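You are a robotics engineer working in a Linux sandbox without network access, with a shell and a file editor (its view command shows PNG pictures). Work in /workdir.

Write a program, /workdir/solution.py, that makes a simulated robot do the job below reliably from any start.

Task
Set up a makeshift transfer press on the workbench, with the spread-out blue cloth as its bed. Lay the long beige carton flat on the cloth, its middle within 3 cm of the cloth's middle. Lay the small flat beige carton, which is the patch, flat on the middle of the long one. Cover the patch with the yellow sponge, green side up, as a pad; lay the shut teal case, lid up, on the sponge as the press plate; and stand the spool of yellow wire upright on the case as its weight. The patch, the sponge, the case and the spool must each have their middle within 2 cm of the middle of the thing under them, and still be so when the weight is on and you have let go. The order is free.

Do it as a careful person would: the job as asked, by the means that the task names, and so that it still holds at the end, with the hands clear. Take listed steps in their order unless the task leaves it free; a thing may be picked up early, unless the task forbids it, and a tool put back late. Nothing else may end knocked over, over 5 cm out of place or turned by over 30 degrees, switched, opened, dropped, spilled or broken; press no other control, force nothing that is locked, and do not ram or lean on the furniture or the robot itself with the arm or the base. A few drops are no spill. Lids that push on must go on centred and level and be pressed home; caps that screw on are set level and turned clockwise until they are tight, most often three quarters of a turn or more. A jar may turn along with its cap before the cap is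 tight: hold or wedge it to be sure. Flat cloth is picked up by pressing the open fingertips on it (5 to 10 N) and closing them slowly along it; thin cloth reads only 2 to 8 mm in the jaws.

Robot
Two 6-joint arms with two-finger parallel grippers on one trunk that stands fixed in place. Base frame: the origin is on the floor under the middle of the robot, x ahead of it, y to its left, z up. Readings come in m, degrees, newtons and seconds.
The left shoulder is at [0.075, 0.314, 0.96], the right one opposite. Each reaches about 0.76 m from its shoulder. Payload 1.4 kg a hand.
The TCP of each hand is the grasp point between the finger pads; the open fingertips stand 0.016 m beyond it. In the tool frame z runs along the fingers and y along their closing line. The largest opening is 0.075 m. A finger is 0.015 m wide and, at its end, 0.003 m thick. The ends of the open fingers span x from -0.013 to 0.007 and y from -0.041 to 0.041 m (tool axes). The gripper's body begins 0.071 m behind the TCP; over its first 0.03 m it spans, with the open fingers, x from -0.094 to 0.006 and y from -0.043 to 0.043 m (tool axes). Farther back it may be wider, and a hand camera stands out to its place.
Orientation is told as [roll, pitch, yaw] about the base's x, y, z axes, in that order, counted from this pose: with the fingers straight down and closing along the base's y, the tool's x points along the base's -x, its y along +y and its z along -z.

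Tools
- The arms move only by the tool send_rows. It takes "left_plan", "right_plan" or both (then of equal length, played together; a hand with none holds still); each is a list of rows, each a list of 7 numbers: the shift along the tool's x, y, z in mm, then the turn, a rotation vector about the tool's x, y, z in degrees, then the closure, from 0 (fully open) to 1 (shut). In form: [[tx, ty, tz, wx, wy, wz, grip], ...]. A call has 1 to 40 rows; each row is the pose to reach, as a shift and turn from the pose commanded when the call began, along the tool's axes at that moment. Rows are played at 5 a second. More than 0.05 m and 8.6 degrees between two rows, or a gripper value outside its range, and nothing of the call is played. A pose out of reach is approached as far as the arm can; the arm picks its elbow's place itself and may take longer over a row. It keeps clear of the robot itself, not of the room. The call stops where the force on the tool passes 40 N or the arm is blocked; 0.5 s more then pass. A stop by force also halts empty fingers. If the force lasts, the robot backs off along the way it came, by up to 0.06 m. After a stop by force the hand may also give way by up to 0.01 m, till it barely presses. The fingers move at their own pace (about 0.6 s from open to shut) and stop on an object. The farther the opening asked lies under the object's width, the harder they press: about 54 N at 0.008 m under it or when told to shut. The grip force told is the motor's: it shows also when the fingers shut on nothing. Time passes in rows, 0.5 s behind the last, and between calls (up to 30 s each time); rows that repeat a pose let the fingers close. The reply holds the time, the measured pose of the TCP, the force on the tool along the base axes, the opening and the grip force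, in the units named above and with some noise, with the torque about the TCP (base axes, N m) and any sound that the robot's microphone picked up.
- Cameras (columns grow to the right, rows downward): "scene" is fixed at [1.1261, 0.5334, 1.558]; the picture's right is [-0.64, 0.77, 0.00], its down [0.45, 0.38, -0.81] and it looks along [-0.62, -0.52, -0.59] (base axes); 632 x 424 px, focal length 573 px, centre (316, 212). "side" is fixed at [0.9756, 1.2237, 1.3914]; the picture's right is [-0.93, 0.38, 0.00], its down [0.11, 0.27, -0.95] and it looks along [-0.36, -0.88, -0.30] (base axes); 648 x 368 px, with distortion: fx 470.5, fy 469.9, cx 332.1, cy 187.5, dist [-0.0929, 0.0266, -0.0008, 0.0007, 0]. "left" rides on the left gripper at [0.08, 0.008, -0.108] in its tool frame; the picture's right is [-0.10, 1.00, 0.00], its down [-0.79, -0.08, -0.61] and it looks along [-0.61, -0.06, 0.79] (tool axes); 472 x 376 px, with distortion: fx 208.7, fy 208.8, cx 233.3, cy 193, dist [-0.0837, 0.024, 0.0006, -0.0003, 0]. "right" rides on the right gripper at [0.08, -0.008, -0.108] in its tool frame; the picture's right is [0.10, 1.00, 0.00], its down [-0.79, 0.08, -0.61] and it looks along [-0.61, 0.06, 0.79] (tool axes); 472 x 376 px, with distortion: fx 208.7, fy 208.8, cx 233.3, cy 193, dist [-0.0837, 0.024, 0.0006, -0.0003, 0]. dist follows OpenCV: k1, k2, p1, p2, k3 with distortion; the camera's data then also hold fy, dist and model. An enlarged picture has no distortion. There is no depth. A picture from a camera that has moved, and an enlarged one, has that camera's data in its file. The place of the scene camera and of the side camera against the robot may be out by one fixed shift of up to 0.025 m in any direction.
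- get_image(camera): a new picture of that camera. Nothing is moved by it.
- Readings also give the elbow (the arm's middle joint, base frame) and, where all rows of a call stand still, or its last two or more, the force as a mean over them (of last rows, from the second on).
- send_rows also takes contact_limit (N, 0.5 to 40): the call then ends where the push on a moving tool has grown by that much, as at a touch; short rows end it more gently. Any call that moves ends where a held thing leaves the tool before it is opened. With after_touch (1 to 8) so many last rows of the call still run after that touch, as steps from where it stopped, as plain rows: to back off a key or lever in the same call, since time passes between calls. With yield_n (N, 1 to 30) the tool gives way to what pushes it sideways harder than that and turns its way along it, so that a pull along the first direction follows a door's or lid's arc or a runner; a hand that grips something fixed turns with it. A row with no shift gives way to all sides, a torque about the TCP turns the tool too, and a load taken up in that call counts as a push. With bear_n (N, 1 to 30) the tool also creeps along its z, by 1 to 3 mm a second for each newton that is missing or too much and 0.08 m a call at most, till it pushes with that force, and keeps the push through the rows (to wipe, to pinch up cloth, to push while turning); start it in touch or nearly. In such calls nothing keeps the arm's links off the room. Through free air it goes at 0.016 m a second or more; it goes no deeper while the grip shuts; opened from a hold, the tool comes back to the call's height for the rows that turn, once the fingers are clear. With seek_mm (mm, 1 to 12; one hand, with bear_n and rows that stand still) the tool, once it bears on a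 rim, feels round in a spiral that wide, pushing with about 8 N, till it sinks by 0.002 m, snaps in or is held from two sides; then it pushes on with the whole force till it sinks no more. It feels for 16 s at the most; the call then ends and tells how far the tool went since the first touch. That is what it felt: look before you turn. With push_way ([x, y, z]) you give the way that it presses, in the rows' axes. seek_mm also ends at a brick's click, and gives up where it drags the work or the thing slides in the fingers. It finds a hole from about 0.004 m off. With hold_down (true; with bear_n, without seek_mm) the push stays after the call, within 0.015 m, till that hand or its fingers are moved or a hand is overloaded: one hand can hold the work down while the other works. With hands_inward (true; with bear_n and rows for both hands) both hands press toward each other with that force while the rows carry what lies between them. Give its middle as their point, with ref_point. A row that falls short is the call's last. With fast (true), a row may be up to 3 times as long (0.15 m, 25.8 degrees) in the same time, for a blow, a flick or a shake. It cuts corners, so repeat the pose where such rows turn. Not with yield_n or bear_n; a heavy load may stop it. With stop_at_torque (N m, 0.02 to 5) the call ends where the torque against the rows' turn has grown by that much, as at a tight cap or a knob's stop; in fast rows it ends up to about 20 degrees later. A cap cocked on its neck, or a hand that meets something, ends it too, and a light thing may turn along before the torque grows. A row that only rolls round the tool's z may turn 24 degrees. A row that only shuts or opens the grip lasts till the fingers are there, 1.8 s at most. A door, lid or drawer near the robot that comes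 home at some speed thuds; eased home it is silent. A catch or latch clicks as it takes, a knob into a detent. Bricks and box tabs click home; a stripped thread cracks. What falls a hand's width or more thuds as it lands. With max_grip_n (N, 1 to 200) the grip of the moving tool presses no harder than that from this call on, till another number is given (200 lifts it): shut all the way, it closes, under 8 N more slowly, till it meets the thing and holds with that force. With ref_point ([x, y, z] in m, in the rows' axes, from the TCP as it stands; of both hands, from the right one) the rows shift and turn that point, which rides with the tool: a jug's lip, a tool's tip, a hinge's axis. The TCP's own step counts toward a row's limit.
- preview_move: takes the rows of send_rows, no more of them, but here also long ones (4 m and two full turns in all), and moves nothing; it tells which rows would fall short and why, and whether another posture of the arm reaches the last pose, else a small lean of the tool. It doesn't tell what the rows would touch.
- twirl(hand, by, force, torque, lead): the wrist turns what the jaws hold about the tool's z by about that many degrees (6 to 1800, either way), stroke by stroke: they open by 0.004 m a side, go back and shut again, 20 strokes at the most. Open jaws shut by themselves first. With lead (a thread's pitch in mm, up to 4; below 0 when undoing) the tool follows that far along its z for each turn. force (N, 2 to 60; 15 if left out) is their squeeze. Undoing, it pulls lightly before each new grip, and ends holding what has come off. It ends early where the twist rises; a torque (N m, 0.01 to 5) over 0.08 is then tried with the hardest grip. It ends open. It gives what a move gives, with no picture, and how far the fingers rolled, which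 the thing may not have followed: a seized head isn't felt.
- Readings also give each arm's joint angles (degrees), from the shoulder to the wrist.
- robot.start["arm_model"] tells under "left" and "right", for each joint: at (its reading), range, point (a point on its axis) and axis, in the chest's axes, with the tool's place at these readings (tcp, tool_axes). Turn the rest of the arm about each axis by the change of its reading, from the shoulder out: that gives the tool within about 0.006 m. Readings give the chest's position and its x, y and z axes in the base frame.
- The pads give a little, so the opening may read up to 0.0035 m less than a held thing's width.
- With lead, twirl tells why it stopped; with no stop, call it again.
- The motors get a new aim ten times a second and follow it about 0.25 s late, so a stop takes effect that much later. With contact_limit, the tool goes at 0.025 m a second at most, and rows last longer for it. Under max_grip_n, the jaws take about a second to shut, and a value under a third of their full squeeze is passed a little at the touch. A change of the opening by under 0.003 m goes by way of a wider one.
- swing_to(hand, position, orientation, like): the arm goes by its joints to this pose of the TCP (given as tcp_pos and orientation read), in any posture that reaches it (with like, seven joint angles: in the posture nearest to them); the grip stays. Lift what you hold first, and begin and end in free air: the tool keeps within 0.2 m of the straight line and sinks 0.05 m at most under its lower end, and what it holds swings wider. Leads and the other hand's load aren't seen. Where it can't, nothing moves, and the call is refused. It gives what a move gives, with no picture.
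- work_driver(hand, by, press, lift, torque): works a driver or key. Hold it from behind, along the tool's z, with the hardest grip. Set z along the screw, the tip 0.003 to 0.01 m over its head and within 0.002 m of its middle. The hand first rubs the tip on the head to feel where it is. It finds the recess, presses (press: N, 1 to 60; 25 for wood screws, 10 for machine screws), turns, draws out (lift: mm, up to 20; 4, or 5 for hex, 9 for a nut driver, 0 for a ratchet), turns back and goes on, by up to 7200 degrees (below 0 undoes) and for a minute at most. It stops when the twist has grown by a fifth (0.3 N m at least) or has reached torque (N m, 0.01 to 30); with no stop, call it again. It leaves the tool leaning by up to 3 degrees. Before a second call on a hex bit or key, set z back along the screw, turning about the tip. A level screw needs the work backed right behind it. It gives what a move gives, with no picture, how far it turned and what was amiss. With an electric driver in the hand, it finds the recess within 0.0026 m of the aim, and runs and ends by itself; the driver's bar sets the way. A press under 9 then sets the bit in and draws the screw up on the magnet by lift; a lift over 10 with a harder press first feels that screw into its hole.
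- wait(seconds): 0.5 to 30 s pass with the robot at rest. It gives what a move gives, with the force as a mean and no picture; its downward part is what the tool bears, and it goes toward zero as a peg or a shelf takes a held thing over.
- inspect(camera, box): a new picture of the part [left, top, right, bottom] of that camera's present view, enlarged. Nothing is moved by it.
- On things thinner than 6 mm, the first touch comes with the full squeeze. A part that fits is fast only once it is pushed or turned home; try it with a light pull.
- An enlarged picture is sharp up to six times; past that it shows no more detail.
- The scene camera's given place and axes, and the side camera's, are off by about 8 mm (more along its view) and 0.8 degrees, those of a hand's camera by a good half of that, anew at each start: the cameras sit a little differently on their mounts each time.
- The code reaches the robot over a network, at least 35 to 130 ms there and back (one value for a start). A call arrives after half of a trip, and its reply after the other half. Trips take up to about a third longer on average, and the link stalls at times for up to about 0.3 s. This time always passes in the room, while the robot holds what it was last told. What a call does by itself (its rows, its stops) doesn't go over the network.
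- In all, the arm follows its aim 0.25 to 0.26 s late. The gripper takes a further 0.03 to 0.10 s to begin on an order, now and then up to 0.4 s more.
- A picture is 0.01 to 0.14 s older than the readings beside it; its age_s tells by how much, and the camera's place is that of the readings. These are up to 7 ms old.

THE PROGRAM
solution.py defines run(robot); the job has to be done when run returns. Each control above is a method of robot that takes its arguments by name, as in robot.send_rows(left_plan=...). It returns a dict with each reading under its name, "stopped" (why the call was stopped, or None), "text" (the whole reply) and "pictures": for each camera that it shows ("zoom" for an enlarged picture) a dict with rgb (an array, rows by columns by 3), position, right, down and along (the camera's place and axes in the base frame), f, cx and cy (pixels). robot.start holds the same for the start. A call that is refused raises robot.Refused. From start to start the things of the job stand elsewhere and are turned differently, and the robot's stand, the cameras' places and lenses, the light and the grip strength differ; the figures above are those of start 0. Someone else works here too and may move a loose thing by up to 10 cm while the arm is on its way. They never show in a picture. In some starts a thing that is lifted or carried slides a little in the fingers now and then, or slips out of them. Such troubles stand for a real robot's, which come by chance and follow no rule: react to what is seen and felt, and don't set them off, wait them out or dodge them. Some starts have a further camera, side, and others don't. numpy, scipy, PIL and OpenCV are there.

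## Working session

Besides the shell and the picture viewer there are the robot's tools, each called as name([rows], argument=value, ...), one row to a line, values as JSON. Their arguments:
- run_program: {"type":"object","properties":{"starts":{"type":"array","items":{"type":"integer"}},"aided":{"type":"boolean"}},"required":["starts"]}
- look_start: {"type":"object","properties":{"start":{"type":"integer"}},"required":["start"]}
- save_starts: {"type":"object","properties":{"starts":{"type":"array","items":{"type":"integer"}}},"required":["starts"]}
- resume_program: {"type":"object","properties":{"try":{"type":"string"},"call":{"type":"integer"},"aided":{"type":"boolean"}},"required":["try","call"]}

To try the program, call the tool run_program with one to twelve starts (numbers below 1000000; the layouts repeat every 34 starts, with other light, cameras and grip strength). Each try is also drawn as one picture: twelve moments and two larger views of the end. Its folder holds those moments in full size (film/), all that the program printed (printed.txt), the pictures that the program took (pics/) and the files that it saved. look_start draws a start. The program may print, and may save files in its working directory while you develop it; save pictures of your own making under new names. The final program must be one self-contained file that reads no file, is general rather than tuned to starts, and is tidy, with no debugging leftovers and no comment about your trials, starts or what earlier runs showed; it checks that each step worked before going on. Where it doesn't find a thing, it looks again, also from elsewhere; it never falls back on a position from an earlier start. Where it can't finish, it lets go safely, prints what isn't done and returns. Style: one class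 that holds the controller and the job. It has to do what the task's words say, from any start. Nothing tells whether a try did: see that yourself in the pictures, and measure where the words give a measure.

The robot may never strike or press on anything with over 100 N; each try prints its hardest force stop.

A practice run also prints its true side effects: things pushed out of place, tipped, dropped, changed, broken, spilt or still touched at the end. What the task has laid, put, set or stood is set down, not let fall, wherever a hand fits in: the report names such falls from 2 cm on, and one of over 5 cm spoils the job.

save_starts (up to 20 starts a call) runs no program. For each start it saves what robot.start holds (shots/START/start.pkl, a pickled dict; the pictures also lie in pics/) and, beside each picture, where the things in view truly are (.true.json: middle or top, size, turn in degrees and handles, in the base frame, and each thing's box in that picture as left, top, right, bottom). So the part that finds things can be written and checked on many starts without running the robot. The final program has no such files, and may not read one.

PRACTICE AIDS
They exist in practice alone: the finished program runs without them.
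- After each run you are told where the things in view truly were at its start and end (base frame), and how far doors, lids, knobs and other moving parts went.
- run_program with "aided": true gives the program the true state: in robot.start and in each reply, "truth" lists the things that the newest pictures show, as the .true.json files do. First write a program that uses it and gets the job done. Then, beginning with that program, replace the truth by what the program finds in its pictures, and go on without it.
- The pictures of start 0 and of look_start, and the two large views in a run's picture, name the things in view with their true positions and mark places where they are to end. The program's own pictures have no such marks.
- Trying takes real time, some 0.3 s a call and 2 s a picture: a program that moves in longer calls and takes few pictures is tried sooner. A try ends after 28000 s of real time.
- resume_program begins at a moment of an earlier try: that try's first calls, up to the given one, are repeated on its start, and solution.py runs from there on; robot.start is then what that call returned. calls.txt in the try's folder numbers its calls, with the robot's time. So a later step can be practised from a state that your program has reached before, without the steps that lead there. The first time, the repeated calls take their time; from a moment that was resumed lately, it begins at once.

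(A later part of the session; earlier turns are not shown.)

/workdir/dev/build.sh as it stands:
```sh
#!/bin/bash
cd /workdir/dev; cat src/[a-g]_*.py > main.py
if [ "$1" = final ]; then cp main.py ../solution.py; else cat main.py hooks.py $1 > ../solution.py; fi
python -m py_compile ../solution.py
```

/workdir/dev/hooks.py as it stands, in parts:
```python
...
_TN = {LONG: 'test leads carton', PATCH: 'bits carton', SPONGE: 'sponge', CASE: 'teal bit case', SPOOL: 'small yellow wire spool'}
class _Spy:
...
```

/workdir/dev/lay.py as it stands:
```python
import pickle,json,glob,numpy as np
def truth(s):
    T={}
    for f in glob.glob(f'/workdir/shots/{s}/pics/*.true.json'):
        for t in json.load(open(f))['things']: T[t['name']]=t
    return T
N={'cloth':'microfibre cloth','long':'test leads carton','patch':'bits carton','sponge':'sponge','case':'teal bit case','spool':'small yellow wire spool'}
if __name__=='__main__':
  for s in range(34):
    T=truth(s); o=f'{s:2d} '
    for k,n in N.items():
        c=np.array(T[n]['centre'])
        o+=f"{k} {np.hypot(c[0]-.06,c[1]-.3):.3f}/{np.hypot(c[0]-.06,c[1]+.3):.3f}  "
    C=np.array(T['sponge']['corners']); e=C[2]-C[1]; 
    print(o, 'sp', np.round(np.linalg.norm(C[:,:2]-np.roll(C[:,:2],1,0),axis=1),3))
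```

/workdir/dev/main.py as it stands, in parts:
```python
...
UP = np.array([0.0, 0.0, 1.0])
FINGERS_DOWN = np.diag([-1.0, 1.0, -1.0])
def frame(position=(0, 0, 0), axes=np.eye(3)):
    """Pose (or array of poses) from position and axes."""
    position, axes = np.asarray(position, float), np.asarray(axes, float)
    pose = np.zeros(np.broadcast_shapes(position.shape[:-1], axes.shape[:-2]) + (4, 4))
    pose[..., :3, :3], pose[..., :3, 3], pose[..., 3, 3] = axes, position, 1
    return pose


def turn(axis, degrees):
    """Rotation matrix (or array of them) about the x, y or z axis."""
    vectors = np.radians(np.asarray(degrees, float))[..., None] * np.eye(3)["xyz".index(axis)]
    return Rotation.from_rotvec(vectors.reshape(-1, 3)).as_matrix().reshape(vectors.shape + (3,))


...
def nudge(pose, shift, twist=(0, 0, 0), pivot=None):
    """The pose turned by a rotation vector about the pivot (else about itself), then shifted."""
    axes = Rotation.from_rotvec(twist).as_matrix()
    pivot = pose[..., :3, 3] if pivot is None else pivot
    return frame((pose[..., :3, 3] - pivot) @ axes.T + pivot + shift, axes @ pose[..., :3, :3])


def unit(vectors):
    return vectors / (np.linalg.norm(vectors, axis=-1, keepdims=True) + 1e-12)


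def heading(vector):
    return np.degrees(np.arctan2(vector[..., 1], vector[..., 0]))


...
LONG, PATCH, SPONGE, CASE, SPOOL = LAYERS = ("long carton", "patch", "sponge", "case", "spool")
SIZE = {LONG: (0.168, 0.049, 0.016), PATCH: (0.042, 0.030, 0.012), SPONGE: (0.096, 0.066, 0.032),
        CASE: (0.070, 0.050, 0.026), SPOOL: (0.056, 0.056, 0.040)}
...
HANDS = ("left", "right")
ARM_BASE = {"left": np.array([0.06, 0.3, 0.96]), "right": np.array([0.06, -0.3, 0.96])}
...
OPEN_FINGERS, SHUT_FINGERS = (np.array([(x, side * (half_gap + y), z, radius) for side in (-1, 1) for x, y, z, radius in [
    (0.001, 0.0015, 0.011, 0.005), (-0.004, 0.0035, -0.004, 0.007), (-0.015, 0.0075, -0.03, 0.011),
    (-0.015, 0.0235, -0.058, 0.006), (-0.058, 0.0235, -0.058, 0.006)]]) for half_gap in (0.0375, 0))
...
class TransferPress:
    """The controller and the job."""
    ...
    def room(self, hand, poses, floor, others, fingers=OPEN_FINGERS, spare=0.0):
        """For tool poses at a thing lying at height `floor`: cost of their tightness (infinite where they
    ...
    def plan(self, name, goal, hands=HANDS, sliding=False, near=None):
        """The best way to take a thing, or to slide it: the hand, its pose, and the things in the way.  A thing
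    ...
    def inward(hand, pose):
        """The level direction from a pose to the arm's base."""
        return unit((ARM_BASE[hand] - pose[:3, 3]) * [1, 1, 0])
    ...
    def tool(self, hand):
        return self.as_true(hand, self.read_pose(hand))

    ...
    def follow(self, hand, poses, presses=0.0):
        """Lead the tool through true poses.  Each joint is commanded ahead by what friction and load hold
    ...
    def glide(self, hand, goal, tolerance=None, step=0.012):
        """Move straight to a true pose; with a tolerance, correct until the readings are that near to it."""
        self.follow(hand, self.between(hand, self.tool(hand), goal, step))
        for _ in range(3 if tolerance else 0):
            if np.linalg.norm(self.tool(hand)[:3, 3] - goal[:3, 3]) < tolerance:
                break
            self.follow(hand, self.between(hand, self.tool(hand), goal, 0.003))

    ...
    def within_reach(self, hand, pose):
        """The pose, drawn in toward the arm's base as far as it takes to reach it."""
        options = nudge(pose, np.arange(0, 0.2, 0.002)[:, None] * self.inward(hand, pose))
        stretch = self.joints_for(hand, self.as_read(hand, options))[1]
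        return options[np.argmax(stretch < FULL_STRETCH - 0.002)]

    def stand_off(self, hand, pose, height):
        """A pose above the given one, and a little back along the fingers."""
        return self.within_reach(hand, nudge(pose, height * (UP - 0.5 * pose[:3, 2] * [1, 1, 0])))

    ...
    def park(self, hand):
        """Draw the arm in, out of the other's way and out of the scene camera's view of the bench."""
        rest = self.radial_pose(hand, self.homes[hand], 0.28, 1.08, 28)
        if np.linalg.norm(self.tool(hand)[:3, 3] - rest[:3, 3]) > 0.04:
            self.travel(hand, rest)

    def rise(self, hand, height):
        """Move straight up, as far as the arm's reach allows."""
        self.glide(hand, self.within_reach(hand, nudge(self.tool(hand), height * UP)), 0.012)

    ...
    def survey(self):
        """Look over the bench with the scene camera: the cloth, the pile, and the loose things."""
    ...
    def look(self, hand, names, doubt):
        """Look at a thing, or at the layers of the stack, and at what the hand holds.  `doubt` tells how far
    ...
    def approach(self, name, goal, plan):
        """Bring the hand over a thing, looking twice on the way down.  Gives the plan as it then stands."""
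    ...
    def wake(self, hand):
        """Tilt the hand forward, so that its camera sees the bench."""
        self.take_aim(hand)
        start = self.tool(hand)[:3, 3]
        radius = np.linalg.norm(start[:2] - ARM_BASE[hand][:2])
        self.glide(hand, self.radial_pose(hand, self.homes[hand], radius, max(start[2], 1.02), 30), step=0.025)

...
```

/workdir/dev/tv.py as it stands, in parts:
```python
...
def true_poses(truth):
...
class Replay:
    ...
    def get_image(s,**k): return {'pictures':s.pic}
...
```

run_program(starts=[20,88,122,156,54,10,78,112,146,44], aided=true)

```text
start 20: the program ran to its end; ended at 146 s after 73 calls; force stops 0; side effects: none; picture: runs/028_start20/film.png
truly, at the start (base frame, m): test leads carton middle [0.732, 0.137, 0.908], turned 90.0 degrees; microfibre cloth middle [0.574, -0.069, 0.903], its own corners [[0.754, -0.224, 0.903], [0.727, 0.099, 0.904], [0.405, 0.079, 0.903], [0.431, -0.243, 0.905]], 100% lying open; bits carton middle [0.725, 0.192, 0.906], turned -85.0 degrees; sponge middle [0.487, -0.31, 0.916]; teal bit case middle [0.522, 0.155, 0.908], turned 90.0 degrees; small yellow wire spool middle [0.735, -0.413, 0.92], turned 179.0 degrees; bit case lid middle [0.522, 0.155, 0.921], turned 90.0 degrees
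truly, at the end (base frame, m): test leads carton middle [0.709, 0.141, 0.908], turned 89.0 degrees; microfibre cloth middle [0.574, -0.069, 0.903], its own corners [[0.754, -0.224, 0.903], [0.727, 0.099, 0.904], [0.405, 0.079, 0.903], [0.431, -0.243, 0.905]], 100% lying open; bits carton middle [0.725, 0.192, 0.906], turned -85.0 degrees; sponge middle [0.487, -0.31, 0.916]; teal bit case middle [0.522, 0.155, 0.908], turned 90.0 degrees; small yellow wire spool middle [0.705, -0.366, 0.92], turned 179.0 degrees; bit case lid middle [0.522, 0.155, 0.921], turned 90.0 degrees
truly, parts that move: right steel bench drawer slides from 0 (shut) to 415 (open) mm: 0 at the start, 0 to 0 on the way, 0 at the end
spool 2.2 tilt 66 lean -54 [-40.  60.   0.] [-30.  47.   0.] []
long carton 2.2 tilt 52 lean 23 [-30.   0.   0.] [-1.  0.  0.] []
long carton 5 tilt 44 lean 20 [-30.   0.   0.] [-22.   4.   0.] []

start 88: the program ran to its end; ended at 243 s after 117 calls; force stops 0; side effects: none; picture: runs/028_start88/film.png
truly, at the start (base frame, m): test leads carton middle [0.732, 0.137, 0.908], turned 90.0 degrees; microfibre cloth middle [0.574, -0.069, 0.903], its own corners [[0.754, -0.224, 0.903], [0.727, 0.099, 0.904], [0.405, 0.079, 0.903], [0.431, -0.243, 0.905]], 100% lying open; bits carton middle [0.725, 0.192, 0.906], turned -85.0 degrees; sponge middle [0.487, -0.31, 0.916]; teal bit case middle [0.522, 0.155, 0.908], turned 90.0 degrees; small yellow wire spool middle [0.735, -0.413, 0.92], turned 179.0 degrees; bit case lid middle [0.522, 0.155, 0.921], turned 90.0 degrees
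truly, at the end (base frame, m): test leads carton middle [0.717, 0.139, 0.908], turned 90.0 degrees; microfibre cloth middle [0.574, -0.069, 0.903], its own corners [[0.754, -0.224, 0.903], [0.727, 0.099, 0.904], [0.405, 0.079, 0.903], [0.431, -0.243, 0.905]], 100% lying open; bits carton middle [0.725, 0.192, 0.906], turned -85.0 degrees; sponge middle [0.485, -0.305, 0.916]; teal bit case middle [0.522, 0.155, 0.908], turned 90.0 degrees; small yellow wire spool middle [0.737, -0.417, 0.92], turned 180.0 degrees; bit case lid middle [0.522, 0.155, 0.921], turned 90.0 degrees
truly, parts that move: right steel bench drawer slides from 0 (shut) to 415 (open) mm: 0 at the start, 0 to 0 on the way, 0 at the end
spool 2.2 tilt 62 lean -26 [-30.  60.   0.] [ 1. -3.  0.] []
spool 5 tilt 62 lean -26 [-30.  60.   0.] [0. 0. 0.] []
spool 10 tilt 62 lean -26 [-30.  60.   0.] [ 1. -1.  0.] []
long carton 2.2 tilt 44 lean 20 [-30.   0.   0.] [-2.  0.  0.] []
long carton 5 tilt 44 lean 20 [-30.   0.   0.] [-12.   2.   0.] []
long carton 10 tilt 44 lean 0 [-30.   0.   0.] [-1.  0.  0.] []

start 122: the program ran to its end; ended at 241 s after 130 calls; force stops 0; side effects: none; picture: runs/028_start122/film.png
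truly, at the start (base frame, m): test leads carton middle [0.732, 0.137, 0.908], turned 90.0 degrees; microfibre cloth middle [0.574, -0.069, 0.903], its own corners [[0.754, -0.224, 0.903], [0.727, 0.099, 0.904], [0.405, 0.079, 0.903], [0.431, -0.243, 0.905]], 100% lying open; bits carton middle [0.725, 0.192, 0.906], turned -85.0 degrees; sponge middle [0.487, -0.31, 0.916]; teal bit case middle [0.522, 0.155, 0.908], turned 90.0 degrees; small yellow wire spool middle [0.735, -0.413, 0.92], turned 179.0 degrees; bit case lid middle [0.522, 0.155, 0.921], turned 90.0 degrees
truly, at the end (base frame, m): test leads carton middle [0.717, 0.139, 0.908], turned 90.0 degrees; microfibre cloth middle [0.574, -0.069, 0.903], its own corners [[0.754, -0.224, 0.903], [0.727, 0.099, 0.904], [0.405, 0.079, 0.903], [0.431, -0.243, 0.905]], 100% lying open; bits carton middle [0.725, 0.192, 0.906], turned -85.0 degrees; sponge middle [0.484, -0.307, 0.916]; teal bit case middle [0.522, 0.155, 0.908], turned 90.0 degrees; small yellow wire spool middle [0.736, -0.415, 0.92], turned 180.0 degrees; bit case lid middle [0.522, 0.155, 0.921], turned 90.0 degrees
truly, parts that move: right steel bench drawer slides from 0 (shut) to 415 (open) mm: 0 at the start, 0 to 0 on the way, 0 at the end
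spool 2.2 tilt 58 lean -25 [-30.  60.   0.] [ 1. -2.  0.] []
spool 5 tilt 62 lean -26 [-30.  60.   0.] [0. 0. 0.] []
spool 10 tilt 62 lean -26 [-30.  60.   0.] [0. 0. 0.] []
long carton 2.2 tilt 44 lean 20 [-30.   0.   0.] [-2.  0.  0.] []
long carton 5 tilt 44 lean 20 [-30.   0.   0.] [-11.   1.   0.] []
long carton 10 tilt 44 lean 0 [-30.   0.   0.] [-2.  1.  0.] []

start 156: the program ran to its end; ended at 239 s after 117 calls; force stops 0; side effects: none; picture: runs/028_start156/film.png
truly, at the start (base frame, m): test leads carton middle [0.732, 0.137, 0.908], turned 90.0 degrees; microfibre cloth middle [0.574, -0.069, 0.903], its own corners [[0.754, -0.224, 0.903], [0.727, 0.099, 0.904], [0.405, 0.079, 0.903], [0.431, -0.243, 0.905]], 100% lying open; bits carton middle [0.725, 0.192, 0.906], turned -85.0 degrees; sponge middle [0.487, -0.31, 0.916]; teal bit case middle [0.522, 0.155, 0.908], turned 90.0 degrees; small yellow wire spool middle [0.735, -0.413, 0.92], turned 179.0 degrees; bit case lid middle [0.522, 0.155, 0.921], turned 90.0 degrees
truly, at the end (base frame, m): test leads carton middle [0.706, 0.14, 0.908], turned 89.0 degrees; microfibre cloth middle [0.574, -0.069, 0.903], its own corners [[0.754, -0.224, 0.903], [0.727, 0.099, 0.904], [0.405, 0.079, 0.903], [0.431, -0.243, 0.905]], 100% lying open; bits carton middle [0.725, 0.192, 0.906], turned -85.0 degrees; sponge middle [0.485, -0.304, 0.916]; teal bit case middle [0.522, 0.155, 0.908], turned 90.0 degrees; small yellow wire spool middle [0.704, -0.37, 0.92], turned 179.0 degrees; bit case lid middle [0.522, 0.155, 0.921], turned 90.0 degrees
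truly, parts that move: right steel bench drawer slides from 0 (shut) to 415 (open) mm: 0 at the start, 0 to 0 on the way, 0 at the end
spool 2.2 tilt 62 lean -26 [-30.  60.   0.] [ 1. -2.  0.] []
spool 5 tilt 62 lean -26 [-30.  60.   0.] [0. 0. 0.] []
spool 10 tilt 62 lean -26 [-30.  60.   0.] [-32.  45.   0.] []
long carton 2.2 tilt 44 lean 20 [-30.   0.   0.] [-14.   2.   0.] []
long carton 5 tilt 44 lean 0 [-30.   0.   0.] [-8.  1.  0.] []
long carton 10 tilt 44 lean 0 [-30.   0.   0.] [-4.  0.  0.] []

start 54: the program ran to its end; ended at 250 s after 150 calls; force stops 1, the hardest at 40 N; side effects: none; picture: runs/028_start54/film.png
truly, at the start (base frame, m): test leads carton middle [0.732, 0.137, 0.908], turned 90.0 degrees; microfibre cloth middle [0.574, -0.069, 0.903], its own corners [[0.754, -0.224, 0.903], [0.727, 0.099, 0.904], [0.405, 0.079, 0.903], [0.431, -0.243, 0.905]], 100% lying open; bits carton middle [0.725, 0.192, 0.906], turned -85.0 degrees; sponge middle [0.487, -0.31, 0.916]; teal bit case middle [0.522, 0.155, 0.908], turned 90.0 degrees; small yellow wire spool middle [0.735, -0.413, 0.92], turned 179.0 degrees; bit case lid middle [0.522, 0.155, 0.921], turned 90.0 degrees
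truly, at the end (base frame, m): test leads carton middle [0.719, 0.139, 0.908], turned 90.0 degrees; microfibre cloth middle [0.574, -0.069, 0.903], its own corners [[0.754, -0.224, 0.903], [0.727, 0.099, 0.904], [0.405, 0.079, 0.903], [0.431, -0.243, 0.905]], 100% lying open; bits carton middle [0.725, 0.192, 0.906], turned -85.0 degrees; sponge middle [0.482, -0.305, 0.916]; teal bit case middle [0.522, 0.155, 0.908], turned 90.0 degrees; small yellow wire spool middle [0.724, -0.406, 0.92], turned -172.0 degrees; bit case lid middle [0.522, 0.155, 0.921], turned 90.0 degrees
truly, parts that move: right steel bench drawer slides from 0 (shut) to 415 (open) mm: 0 at the start, 0 to 0 on the way, 0 at the end
spool 2.2 tilt 62 lean -26 [-30.  60.   0.] [ 0. -2.  0.] []
spool 5 tilt 62 lean -26 [-30.  60.   0.] [ 1. -1.  0.] []
spool 10 the right arm was stopped
long carton 2.2 tilt 44 lean 20 [-30.   0.   0.] [-12.   2.   0.] []
long carton 5 tilt 44 lean -0 [-30.   0.   0.] [-1.  0.  0.] []
long carton 10 tilt 44 lean -0 [-30.   0.   0.] [0. 0. 0.] []

start 10: the program ran to its end; ended at 140 s after 79 calls; force stops 0; side effects: case d2 goods on the floor; case d2 goods was dropped, not set down; test leads carton was let fall 85 cm into its place; picture: runs/028_start10/film.png
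truly, at the start (base frame, m): test leads carton middle [0.825, 0.184, 0.908], turned 90.0 degrees; microfibre cloth middle [0.574, -0.069, 0.903], its own corners [[0.754, -0.224, 0.903], [0.727, 0.099, 0.904], [0.405, 0.079, 0.903], [0.431, -0.243, 0.905]], 100% lying open; bits carton middle [0.683, 0.195, 0.906], turned 78.0 degrees; sponge middle [0.515, -0.321, 0.916]; teal bit case middle [0.576, 0.155, 0.908], turned 90.0 degrees; small yellow wire spool middle [0.82, -0.225, 0.92], turned -174.0 degrees; bit case lid middle [0.576, 0.155, 0.921], turned 90.0 degrees
truly, at the end (base frame, m): test leads carton middle [0.833, 0.292, 0.008], turned -74.0 degrees; microfibre cloth middle [0.574, -0.069, 0.903], its own corners [[0.722, -0.218, 0.903], [0.727, 0.099, 0.904], [0.405, 0.079, 0.903], [0.431, -0.243, 0.905]], 100% lying open; bits carton middle [0.666, 0.19, 0.906], turned 87.0 degrees; sponge middle [0.515, -0.321, 0.916]; teal bit case middle [0.576, 0.155, 0.908], turned 90.0 degrees; small yellow wire spool middle [0.743, -0.241, 0.92], turned -171.0 degrees; bit case lid middle [0.576, 0.155, 0.921], turned 90.0 degrees
truly, parts that move: right steel bench drawer slides from 0 (shut) to 415 (open) mm: 0 at the start, 0 to 0 on the way, 0 at the end
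spool 2.2 tilt 74 lean -58 [-80. -20.   0.] [-77. -16.   0.] []
long carton 2.2 tilt 58 lean 48 [-60.  60.   0.] [-10.   6.   0.] []
long carton 5 tilt 58 lean 48 [-60.  60.   0.] [  18.  102. -900.] []

start 78: the program ran to its end; ended at 142 s after 86 calls; force stops 0; side effects: none; picture: runs/028_start78/film.png
truly, at the start (base frame, m): test leads carton middle [0.825, 0.184, 0.908], turned 90.0 degrees; microfibre cloth middle [0.574, -0.069, 0.903], its own corners [[0.754, -0.224, 0.903], [0.727, 0.099, 0.904], [0.405, 0.079, 0.903], [0.431, -0.243, 0.905]], 100% lying open; bits carton middle [0.683, 0.195, 0.906], turned 78.0 degrees; sponge middle [0.515, -0.321, 0.916]; teal bit case middle [0.576, 0.155, 0.908], turned 90.0 degrees; small yellow wire spool middle [0.82, -0.225, 0.92], turned -174.0 degrees; bit case lid middle [0.576, 0.155, 0.921], turned 90.0 degrees
truly, at the end (base frame, m): test leads carton middle [0.776, 0.16, 0.908], turned 95.0 degrees; microfibre cloth middle [0.574, -0.069, 0.903], its own corners [[0.743, -0.215, 0.922], [0.727, 0.099, 0.904], [0.405, 0.079, 0.903], [0.431, -0.243, 0.905]], 100% lying open; bits carton middle [0.675, 0.195, 0.906], turned 69.0 degrees; sponge middle [0.515, -0.321, 0.916]; teal bit case middle [0.57, 0.151, 0.908], turned 89.0 degrees; small yellow wire spool middle [0.745, -0.246, 0.92], turned -172.0 degrees; bit case lid middle [0.57, 0.151, 0.921], turned 89.0 degrees
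truly, parts that move: right steel bench drawer slides from 0 (shut) to 415 (open) mm: 0 at the start, 0 to 0 on the way, 0 at the end
spool 2.2 tilt 74 lean -58 [-80. -20.   0.] [-75. -21.   0.] []
long carton 2.2 tilt 62 lean 51 [-50.  50.   0.] [-11.  -4.   0.] []
long carton 5 tilt 58 lean 48 [-60. -50.   0.] [-38. -20.   0.] []

start 112: the program ran to its end; ended at 177 s after 94 calls; force stops 0; side effects: none; picture: runs/028_start112/film.png
truly, at the start (base frame, m): test leads carton middle [0.825, 0.184, 0.908], turned 90.0 degrees; microfibre cloth middle [0.574, -0.069, 0.903], its own corners [[0.754, -0.224, 0.903], [0.727, 0.099, 0.904], [0.405, 0.079, 0.903], [0.431, -0.243, 0.905]], 100% lying open; bits carton middle [0.683, 0.195, 0.906], turned 78.0 degrees; sponge middle [0.515, -0.321, 0.916]; teal bit case middle [0.576, 0.155, 0.908], turned 90.0 degrees; small yellow wire spool middle [0.82, -0.225, 0.92], turned -174.0 degrees; bit case lid middle [0.576, 0.155, 0.921], turned 90.0 degrees
truly, at the end (base frame, m): test leads carton middle [0.761, 0.159, 0.908], turned 94.0 degrees; microfibre cloth middle [0.574, -0.069, 0.903], its own corners [[0.722, -0.218, 0.903], [0.727, 0.099, 0.904], [0.405, 0.079, 0.903], [0.431, -0.243, 0.905]], 100% lying open; bits carton middle [0.659, 0.195, 0.906], turned 68.0 degrees; sponge middle [0.515, -0.321, 0.916]; teal bit case middle [0.571, 0.152, 0.908], turned 89.0 degrees; small yellow wire spool middle [0.744, -0.239, 0.92], turned -175.0 degrees; bit case lid middle [0.571, 0.152, 0.921], turned 89.0 degrees
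truly, parts that move: right steel bench drawer slides from 0 (shut) to 415 (open) mm: 0 at the start, 0 to 0 on the way, 0 at the end
spool 2.2 tilt 78 lean 60 [-80. -20.   0.] [-76. -14.   0.] []
long carton 2.2 tilt 58 lean 48 [-70. -40.   0.] [-5. -2.  0.] []
long carton 5 tilt 58 lean 48 [-60. -40.   0.] [-5.  0.  0.] []
long carton 10 tilt 58 lean 48 [-60. -50.   0.] [-54. -23.   0.] []

start 146: the program ran to its end; ended at 182 s after 98 calls; force stops 0; side effects: none; picture: runs/028_start146/film.png
truly, at the start (base frame, m): test leads carton middle [0.825, 0.184, 0.908], turned 90.0 degrees; microfibre cloth middle [0.574, -0.069, 0.903], its own corners [[0.754, -0.224, 0.903], [0.727, 0.099, 0.904], [0.405, 0.079, 0.903], [0.431, -0.243, 0.905]], 100% lying open; bits carton middle [0.683, 0.195, 0.906], turned 78.0 degrees; sponge middle [0.515, -0.321, 0.916]; teal bit case middle [0.576, 0.155, 0.908], turned 90.0 degrees; small yellow wire spool middle [0.82, -0.225, 0.92], turned -174.0 degrees; bit case lid middle [0.576, 0.155, 0.921], turned 90.0 degrees
truly, at the end (base frame, m): test leads carton middle [0.784, 0.165, 0.908], turned 96.0 degrees; microfibre cloth middle [0.574, -0.069, 0.903], its own corners [[0.726, -0.218, 0.903], [0.727, 0.099, 0.904], [0.405, 0.079, 0.903], [0.431, -0.243, 0.905]], 100% lying open; bits carton middle [0.679, 0.195, 0.906], turned 74.0 degrees; sponge middle [0.515, -0.321, 0.916]; teal bit case middle [0.571, 0.151, 0.908], turned 88.0 degrees; small yellow wire spool middle [0.743, -0.243, 0.92], turned -172.0 degrees; bit case lid middle [0.571, 0.151, 0.921], turned 88.0 degrees
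truly, parts that move: right steel bench drawer slides from 0 (shut) to 415 (open) mm: 0 at the start, 0 to 0 on the way, 0 at the end
spool 2.2 tilt 74 lean -58 [-80. -20.   0.] [-77. -18.   0.] []
long carton 2.2 tilt 58 lean 48 [-50.  50.   0.] [-9. -2.  0.] []
long carton 5 tilt 58 lean 48 [-60. -50.   0.] [-33. -17.   0.] []
long carton 10 tilt 52 lean 23 [-60. -30.   0.] [1. 0. 0.] []

start 44: the program ran to its end; ended at 186 s after 105 calls; force stops 0; side effects: none; picture: runs/028_start44/film.png
truly, at the start (base frame, m): test leads carton middle [0.825, 0.184, 0.908], turned 90.0 degrees; microfibre cloth middle [0.574, -0.069, 0.903], its own corners [[0.754, -0.224, 0.903], [0.727, 0.099, 0.904], [0.405, 0.079, 0.903], [0.431, -0.243, 0.905]], 100% lying open; bits carton middle [0.683, 0.195, 0.906], turned 78.0 degrees; sponge middle [0.515, -0.321, 0.916]; teal bit case middle [0.576, 0.155, 0.908], turned 90.0 degrees; small yellow wire spool middle [0.82, -0.225, 0.92], turned -174.0 degrees; bit case lid middle [0.576, 0.155, 0.921], turned 90.0 degrees
truly, at the end (base frame, m): test leads carton middle [0.767, 0.168, 0.908], turned 94.0 degrees; microfibre cloth middle [0.574, -0.069, 0.903], its own corners [[0.725, -0.219, 0.903], [0.727, 0.099, 0.904], [0.405, 0.079, 0.903], [0.431, -0.243, 0.905]], 100% lying open; bits carton middle [0.661, 0.193, 0.906], turned 81.0 degrees; sponge middle [0.515, -0.321, 0.916]; teal bit case middle [0.569, 0.152, 0.908], turned 88.0 degrees; small yellow wire spool middle [0.744, -0.243, 0.92], turned -172.0 degrees; bit case lid middle [0.569, 0.152, 0.921], turned 88.0 degrees
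truly, parts that move: right steel bench drawer slides from 0 (shut) to 415 (open) mm: 0 at the start, 0 to 0 on the way, 0 at the end
spool 2.2 tilt 74 lean -58 [-80. -20.   0.] [-76. -18.   0.] []
long carton 2.2 tilt 58 lean 48 [-70. -40.   0.] [-3. -1.  0.] []
long carton 5 tilt 58 lean 48 [-70. -40.   0.] [-5.  0.  0.] []
long carton 10 tilt 58 lean 48 [-60. -40.   0.] [-50. -15.   0.] []
```

```bash
cd /workdir/dev; python - <<'E'
from lay import truth
from tv import *
for s in range(34):
    B=true_poses(truth(s).values()); o=f'{s:2d} '
    for n in (LONG,PATCH,SPONGE,CASE,SPOOL):
        c=B[n][:3,3]; r=min(np.hypot(*(c-b)[:2]) for b in ARM_BASE.values()); o+=f'| {c[0]*1000:.0f},{c[1]*1000:.0f}'+(f' y{heading(B[n][:3,0])%180:.0f}' if n in(LONG,SPONGE) else '')+f' r{r*1000:.0f}'
    print(o)
E
```

```text
 0 | 544,354 y45 r487| 378,233 r325| 788,-185 y45 r737| 327,122 r321| 672,-164 r627
 1 | 741,67 y0 r720| 556,140 r521| 481,-404 y0 r434| 445,155 r411| 730,-289 r670
 2 | 685,30 y0 r681| 559,43 r561| 405,-496 y0 r397| 463,55 r472| 717,-323 r657
 3 | 698,131 y0 r660| 546,199 r496| 418,-368 y0 r364| 423,155 r391| 701,-380 r646
 4 | 609,317 y45 r549| 443,201 r396| 676,-315 y45 r616| 349,73 r367| 806,-133 r764
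 5 | 830,187 y0 r778| 646,122 r612| 559,-344 y0 r501| 572,155 r532| 750,-330 r691
 6 | 708,165 y0 r662| 692,84 r668| 568,-377 y0 r514| 490,155 r454| 706,-321 r646
 7 | 667,190 y0 r617| 500,195 r452| 576,-392 y0 r524| 427,155 r395| 649,-300 r589
 8 | 671,162 y0 r626| 511,136 r480| 445,-386 y0 r394| 419,155 r387| 575,-285 r515
 9 | 758,-146 y0 r715| 543,-170 r500| 503,-675 y0 r580| 447,-145 r417| 662,-707 r727
10 | 825,184 y0 r774| 683,195 r632| 515,-321 y0 r455| 576,155 r536| 820,-225 r764
11 | 668,135 y0 r630| 536,132 r505| 414,-314 y0 r354| 453,155 r419| 750,-354 r692
12 | 671,139 y0 r632| 532,129 r502| 381,-353 y0 r325| 438,155 r405| 690,-316 r630
13 | 694,196 y0 r642| 572,138 r537| 510,-316 y0 r450| 484,155 r448| 708,-325 r648
14 | 769,167 y0 r721| 519,129 r490| 381,-292 y0 r321| 414,155 r383| 679,-322 r619
15 | 806,189 y0 r754| 570,187 r522| 445,-384 y0 r394| 497,155 r460| 647,-394 r594
16 | 646,146 y0 r606| 507,185 r462| 495,-405 y0 r447| 390,155 r360| 467,-283 r407
17 | 705,190 y0 r654| 551,149 r514| 611,-372 y0 r556| 478,155 r442| 737,-387 r683
18 | 818,137 y0 r775| 596,93 r575| 579,-439 y0 r537| 485,105 r468| 711,-432 r664
19 | 666,141 y0 r627| 405,188 r363| 447,-352 y0 r390| 325,155 r302| 601,-306 r541
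20 | 732,137 y0 r691| 725,192 r674| 487,-310 y0 r427| 522,155 r484| 735,-413 r684
21 | 594,397 y45 r543| 421,181 r380| 684,-276 y45 r624| 337,132 r324| 789,-139 r747
22 | 794,43 y0 r778| 622,133 r586| 641,-458 y0 r602| 526,105 r505| 715,-375 r659
23 | 708,135 y0 r669| 556,163 r515| 513,-350 y0 r456| 478,155 r442| 635,-337 r576
24 | 700,160 y0 r655| 578,175 r533| 602,-373 y0 r547| 452,155 r418| 724,-291 r664
25 | 656,169 y0 r610| 489,167 r449| 462,-352 y0 r405| 399,155 r369| 633,-360 r576
26 | 743,38 y0 r732| 629,37 r627| 358,-431 y0 r326| 450,55 r461| 691,-368 r635
27 | 710,146 y0 r668| 539,142 r504| 464,-389 y0 r414| 467,155 r432| 652,-348 r594
28 | 705,157 y0 r661| 571,162 r529| 572,-295 y0 r512| 497,155 r460| 788,-322 r728
29 | 816,130 y0 r775| 655,89 r631| 498,-405 y0 r450| 476,105 r459| 618,-420 r571
30 | 594,376 y45 r539| 421,134 r397| 670,-231 y45 r614| 366,91 r371| 832,-235 r775
31 | 735,156 y0 r690| 500,131 r471| 504,-364 y0 r449| 416,155 r384| 725,-258 r666
32 | 666,160 y0 r622| 526,143 r492| 361,-336 y0 r303| 389,155 r360| 694,-262 r635
33 | 732,135 y0 r692| 564,131 r532| 609,-389 y0 r556| 486,155 r450| 750,-253 r692
```

```bash
cd /workdir/dev; cat > x8.py <<'E'

def run(robot):
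    spy = _Spy(robot); p = TransferPress(spy); rng = np.random.default_rng(int(robot.start['pictures']['scene']['rgb'].sum()))
    out = open('data.txt', 'w')
    for h in HANDS: p.wake(h); p.park(h)
    def true(n):
        spy.get_image(camera='scene'); return np.array(spy.truth[_TN[n]]['centre'])
    p.survey()
    for name, h in ((SPOOL, 'right'), (LONG, 'left')):
        p.approach(name, None, p.plan(name, None, [h], sliding=True)); home = p.places[name][:3, 3].copy(); t0 = true(name)
        for trial in range(13):
            place = p.places[name]; inw = p.inward(h, place); others = {k: v for k, v in p.places.items() if k != name}
            back = home - place[:3, 3]; along = inw if name == SPOOL else place[:3, 0] * np.sign(place[:3, 0] @ inw)
            way = unit(back) if np.linalg.norm(back) > 0.03 else along
            if name == LONG: way = along * np.sign(way @ along)
            for _ in range(500):
                tilt, roll, press = rng.uniform(25, 80), rng.uniform(-88, 88), rng.choice([2.5, 5])
                spot = place[:3, 3] + SIZE[name][2] * UP - 0.004 * way + (0.035 * along if name == LONG else 0)
                axes = turn('z', heading(-inw)) @ turn('y', -tilt) @ FINGERS_DOWN @ turn('z', roll)
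                tips = np.array(list(product((-0.002, 0.006), (-0.003, 0.003), [0.016]))) @ axes.T
                pose = frame(spot - tips[tips[:, 2].argmin()], axes)
                cost, blocked = p.room(h, np.array([pose, nudge(pose, 0.02 * way)]), place[2, 3], others, SHUT_FINGERS, 0.012)
                if np.isfinite(cost).all() and not np.any(list(blocked.values())): break
            else: continue
            try:
                high = p.stand_off(h, pose, 0.12)
                p.glide(h, p.within_reach(h, frame(high[:3, 3], p.tool(h)[:3, :3])), step=0.025); p.glide(h, high)
                p.glide(h, p.stand_off(h, pose, 0.04), 0.004); seen = p.look(h, [name], 0.02)
                pose = nudge(pose, p.places[name][:3, 3] - place[:3, 3])
                p.glide(h, nudge(pose, 0.003 * UP), 0.0025, step=0.006); a = p.tool(h)[:3, 3]
                rows = np.arange(22); shares, presses = np.interp(rows, (7, 16), (0, 1)), np.interp(rows, (0, 4, 18, 21), (0, 1, 1, 0))
                p.follow(h, nudge(pose, shares[:, None] * 0.02 * way), press * presses); b = p.tool(h)[:3, 3]
                p.rise(h, 0.04); t1 = true(name); d = t1 - t0; t0 = t1; p.places[name] = nudge(p.places[name], d)
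                print(name[:4], f'{tilt:.0f} {roll:.0f} {press} {way @ inw:.1f} {(b - a) @ way * 1000:.0f} {(b - a)[2] * 1000:.0f} {d @ way * 1000:.0f}', int(seen), file=out, flush=True)
            except Setback as e: print(name, e)
        p.rise(h, 0.08); p.park(h)
E
./build.sh x8.py
```

```text
(no output)
```

run_program(starts=[12,46,80,32,66,100], aided=true)

```text
start 12: the program ran to its end; ended at 650 s after 303 calls; force stops 0; side effects: none; picture: runs/029_start12/film.png
truly, at the start (base frame, m): test leads carton middle [0.671, 0.139, 0.908], turned 90.0 degrees; microfibre cloth middle [0.474, -0.069, 0.903], its own corners [[0.654, -0.224, 0.903], [0.627, 0.099, 0.904], [0.305, 0.079, 0.903], [0.331, -0.243, 0.905]], 100% lying open; bits carton middle [0.532, 0.129, 0.906], turned 163.0 degrees; sponge middle [0.381, -0.353, 0.916]; teal bit case middle [0.438, 0.155, 0.908], turned 90.0 degrees; small yellow wire spool middle [0.69, -0.316, 0.92], turned -95.0 degrees; bit case lid middle [0.438, 0.155, 0.921], turned 90.0 degrees; right steel bench drawer middle [0.721, 0.016, 0.778], slid to 0.0 (shut 0.0, open 0.415)
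truly, at the end (base frame, m): test leads carton middle [0.642, 0.142, 0.908], turned 90.0 degrees; microfibre cloth middle [0.474, -0.069, 0.903], its own corners [[0.654, -0.224, 0.903], [0.627, 0.099, 0.904], [0.305, 0.079, 0.903], [0.331, -0.243, 0.905]], 100% lying open; bits carton middle [0.532, 0.129, 0.906], turned 163.0 degrees; sponge middle [0.381, -0.353, 0.916]; teal bit case middle [0.438, 0.155, 0.908], turned 90.0 degrees; small yellow wire spool middle [0.659, -0.315, 0.92], turned -95.0 degrees; bit case lid middle [0.438, 0.155, 0.921], turned 90.0 degrees
truly, parts that move: right steel bench drawer slides from 0 (shut) to 415 (open) mm: 0 at the start, 0 to 0 on the way, 0 at the end

start 46: the program ran to its end; ended at 674 s after 306 calls; force stops 0; side effects: none; picture: runs/029_start46/film.png
truly, at the start (base frame, m): test leads carton middle [0.671, 0.139, 0.908], turned 90.0 degrees; microfibre cloth middle [0.474, -0.069, 0.903], its own corners [[0.654, -0.224, 0.903], [0.627, 0.099, 0.904], [0.305, 0.079, 0.903], [0.331, -0.243, 0.905]], 100% lying open; bits carton middle [0.532, 0.129, 0.906], turned 163.0 degrees; sponge middle [0.381, -0.353, 0.916]; teal bit case middle [0.438, 0.155, 0.908], turned 90.0 degrees; small yellow wire spool middle [0.69, -0.316, 0.92], turned -95.0 degrees; bit case lid middle [0.438, 0.155, 0.921], turned 90.0 degrees; right steel bench drawer middle [0.721, 0.016, 0.778], slid to 0.0 (shut 0.0, open 0.415)
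truly, at the end (base frame, m): test leads carton middle [0.643, 0.144, 0.908], turned 89.0 degrees; microfibre cloth middle [0.474, -0.069, 0.903], its own corners [[0.654, -0.224, 0.903], [0.627, 0.099, 0.904], [0.305, 0.079, 0.903], [0.331, -0.243, 0.905]], 100% lying open; bits carton middle [0.532, 0.129, 0.906], turned 163.0 degrees; sponge middle [0.381, -0.353, 0.916]; teal bit case middle [0.438, 0.155, 0.908], turned 90.0 degrees; small yellow wire spool middle [0.651, -0.31, 0.92], turned -92.0 degrees; bit case lid middle [0.438, 0.155, 0.921], turned 90.0 degrees
truly, parts that move: right steel bench drawer slides from 0 (shut) to 415 (open) mm: 0 at the start, 0 to 0 on the way, 0 at the end

start 80: the program ran to its end; ended at 632 s after 299 calls; force stops 0; side effects: none; picture: runs/029_start80/film.png
truly, at the start (base frame, m): test leads carton middle [0.671, 0.139, 0.908], turned 90.0 degrees; microfibre cloth middle [0.474, -0.069, 0.903], its own corners [[0.654, -0.224, 0.903], [0.627, 0.099, 0.904], [0.305, 0.079, 0.903], [0.331, -0.243, 0.905]], 100% lying open; bits carton middle [0.532, 0.129, 0.906], turned 163.0 degrees; sponge middle [0.381, -0.353, 0.916]; teal bit case middle [0.438, 0.155, 0.908], turned 90.0 degrees; small yellow wire spool middle [0.69, -0.316, 0.92], turned -95.0 degrees; bit case lid middle [0.438, 0.155, 0.921], turned 90.0 degrees; right steel bench drawer middle [0.721, 0.016, 0.778], slid to 0.0 (shut 0.0, open 0.415)
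truly, at the end (base frame, m): test leads carton middle [0.648, 0.142, 0.908], turned 90.0 degrees; microfibre cloth middle [0.474, -0.069, 0.903], its own corners [[0.654, -0.224, 0.903], [0.627, 0.099, 0.904], [0.305, 0.079, 0.903], [0.331, -0.243, 0.905]], 100% lying open; bits carton middle [0.532, 0.129, 0.906], turned 163.0 degrees; sponge middle [0.381, -0.353, 0.916]; teal bit case middle [0.438, 0.155, 0.908], turned 90.0 degrees; small yellow wire spool middle [0.674, -0.316, 0.92], turned -95.0 degrees; bit case lid middle [0.438, 0.155, 0.921], turned 90.0 degrees
truly, parts that move: right steel bench drawer slides from 0 (shut) to 415 (open) mm: 0 at the start, 0 to 0 on the way, 0 at the end

start 32: the program ran to its end; ended at 669 s after 300 calls; force stops 0; side effects: none; picture: runs/029_start32/film.png
truly, at the start (base frame, m): test leads carton middle [0.666, 0.16, 0.908], turned 90.0 degrees; microfibre cloth middle [0.474, -0.069, 0.903], its own corners [[0.654, -0.224, 0.903], [0.627, 0.099, 0.904], [0.305, 0.079, 0.903], [0.331, -0.243, 0.905]], 100% lying open; bits carton middle [0.526, 0.143, 0.906], turned -80.0 degrees; sponge middle [0.361, -0.336, 0.916]; teal bit case middle [0.389, 0.155, 0.908], turned 90.0 degrees; small yellow wire spool middle [0.694, -0.262, 0.92], turned 159.0 degrees; bit case lid middle [0.389, 0.155, 0.921], turned 90.0 degrees
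truly, at the end (base frame, m): test leads carton middle [0.635, 0.161, 0.908], turned 89.0 degrees; microfibre cloth middle [0.474, -0.069, 0.903], its own corners [[0.654, -0.224, 0.903], [0.627, 0.099, 0.904], [0.305, 0.079, 0.903], [0.331, -0.243, 0.905]], 100% lying open; bits carton middle [0.524, 0.143, 0.906], turned -81.0 degrees; sponge middle [0.361, -0.336, 0.916]; teal bit case middle [0.389, 0.155, 0.908], turned 90.0 degrees; small yellow wire spool middle [0.679, -0.264, 0.92], turned 160.0 degrees; bit case lid middle [0.389, 0.155, 0.921], turned 90.0 degrees
truly, parts that move: right steel bench drawer slides from 0 (shut) to 415 (open) mm: 0 at the start, 0 to 0 on the way, 0 at the end

start 66: the program ran to its end; ended at 661 s after 297 calls; force stops 0; side effects: none; picture: runs/029_start66/film.png
truly, at the start (base frame, m): test leads carton middle [0.666, 0.16, 0.908], turned 90.0 degrees; microfibre cloth middle [0.474, -0.069, 0.903], its own corners [[0.654, -0.224, 0.903], [0.627, 0.099, 0.904], [0.305, 0.079, 0.903], [0.331, -0.243, 0.905]], 100% lying open; bits carton middle [0.526, 0.143, 0.906], turned -80.0 degrees; sponge middle [0.361, -0.336, 0.916]; teal bit case middle [0.389, 0.155, 0.908], turned 90.0 degrees; small yellow wire spool middle [0.694, -0.262, 0.92], turned 159.0 degrees; bit case lid middle [0.389, 0.155, 0.921], turned 90.0 degrees; right steel bench drawer middle [0.721, 0.016, 0.778], slid to 0.0 (shut 0.0, open 0.415)
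truly, at the end (base frame, m): test leads carton middle [0.654, 0.162, 0.908], turned 90.0 degrees; microfibre cloth middle [0.474, -0.069, 0.903], its own corners [[0.654, -0.224, 0.903], [0.627, 0.099, 0.904], [0.305, 0.079, 0.903], [0.331, -0.243, 0.905]], 100% lying open; bits carton middle [0.526, 0.143, 0.906], turned -80.0 degrees; sponge middle [0.361, -0.336, 0.916]; teal bit case middle [0.389, 0.155, 0.908], turned 90.0 degrees; small yellow wire spool middle [0.662, -0.264, 0.92], turned 160.0 degrees; bit case lid middle [0.389, 0.155, 0.921], turned 90.0 degrees
truly, parts that move: right steel bench drawer slides from 0 (shut) to 415 (open) mm: 0 at the start, 0 to 0 on the way, 0 at the end

start 100: the program ran to its end; ended at 649 s after 301 calls; force stops 0; side effects: none; picture: runs/029_start100/film.png
truly, at the start (base frame, m): test leads carton middle [0.666, 0.16, 0.908], turned 90.0 degrees; microfibre cloth middle [0.474, -0.069, 0.903], its own corners [[0.654, -0.224, 0.903], [0.627, 0.099, 0.904], [0.305, 0.079, 0.903], [0.331, -0.243, 0.905]], 100% lying open; bits carton middle [0.526, 0.143, 0.906], turned -80.0 degrees; sponge middle [0.361, -0.336, 0.916]; teal bit case middle [0.389, 0.155, 0.908], turned 90.0 degrees; small yellow wire spool middle [0.694, -0.262, 0.92], turned 159.0 degrees; bit case lid middle [0.389, 0.155, 0.921], turned 90.0 degrees; right steel bench drawer middle [0.721, 0.016, 0.778], slid to 0.0 (shut 0.0, open 0.415)
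truly, at the end (base frame, m): test leads carton middle [0.64, 0.164, 0.908], turned 90.0 degrees; microfibre cloth middle [0.474, -0.069, 0.903], its own corners [[0.654, -0.224, 0.903], [0.627, 0.099, 0.904], [0.305, 0.079, 0.903], [0.331, -0.243, 0.905]], 100% lying open; bits carton middle [0.525, 0.143, 0.906], turned -80.0 degrees; sponge middle [0.361, -0.336, 0.916]; teal bit case middle [0.389, 0.155, 0.908], turned 90.0 degrees; small yellow wire spool middle [0.656, -0.261, 0.92], turned 162.0 degrees; bit case lid middle [0.389, 0.155, 0.921], turned 90.0 degrees
truly, parts that move: right steel bench drawer slides from 0 (shut) to 415 (open) mm: 0 at the start, 0 to 0 on the way, 0 at the end
```

```bash
cd /workdir/dev; cat > fr.py <<'E'
import glob,sys,numpy as np,cv2
im=np.full((620,1300,3),255,np.uint8)
for f in sum((glob.glob(f'/workdir/runs/{r}*/data.txt') for r in sys.argv[1:]),[]):
    for l in open(f):
        n,*v=l.split(); tilt,roll,press,way,tool,dz,thing,seen=map(float,v); x=int((30 if n=='spoo' else 680)+abs(roll)*6.5); y=int(590-(tilt-22)*9.5)
        r=np.clip(thing/max(tool,8),0,1); col=(0,int(200*r),int(255*(1-r)))
        if dz<-9: col=(200,200,200)
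        (cv2.circle(im,(x,y),4 if press<3 else 9,col,-1) if way>0 else cv2.circle(im,(x,y),4 if press<3 else 9,col,2)); cv2.putText(im,f'{thing:.0f}/{tool:.0f}',(x+9,y+4),0,.36,(0,0,0))
for t in range(30,81,10): cv2.putText(im,str(t),(0,int(590-(t-22)*9.5)),0,.4,(255,0,0))
for r in range(0,91,15):
    for x in (30,680): cv2.putText(im,str(r),(int(x+r*6.5),612),0,.4,(255,0,0))
cv2.line(im,(650,0),(650,620),(0,0,0)); cv2.imwrite('v.png',im)
E
python fr.py 029
```

```text
(no output)
```

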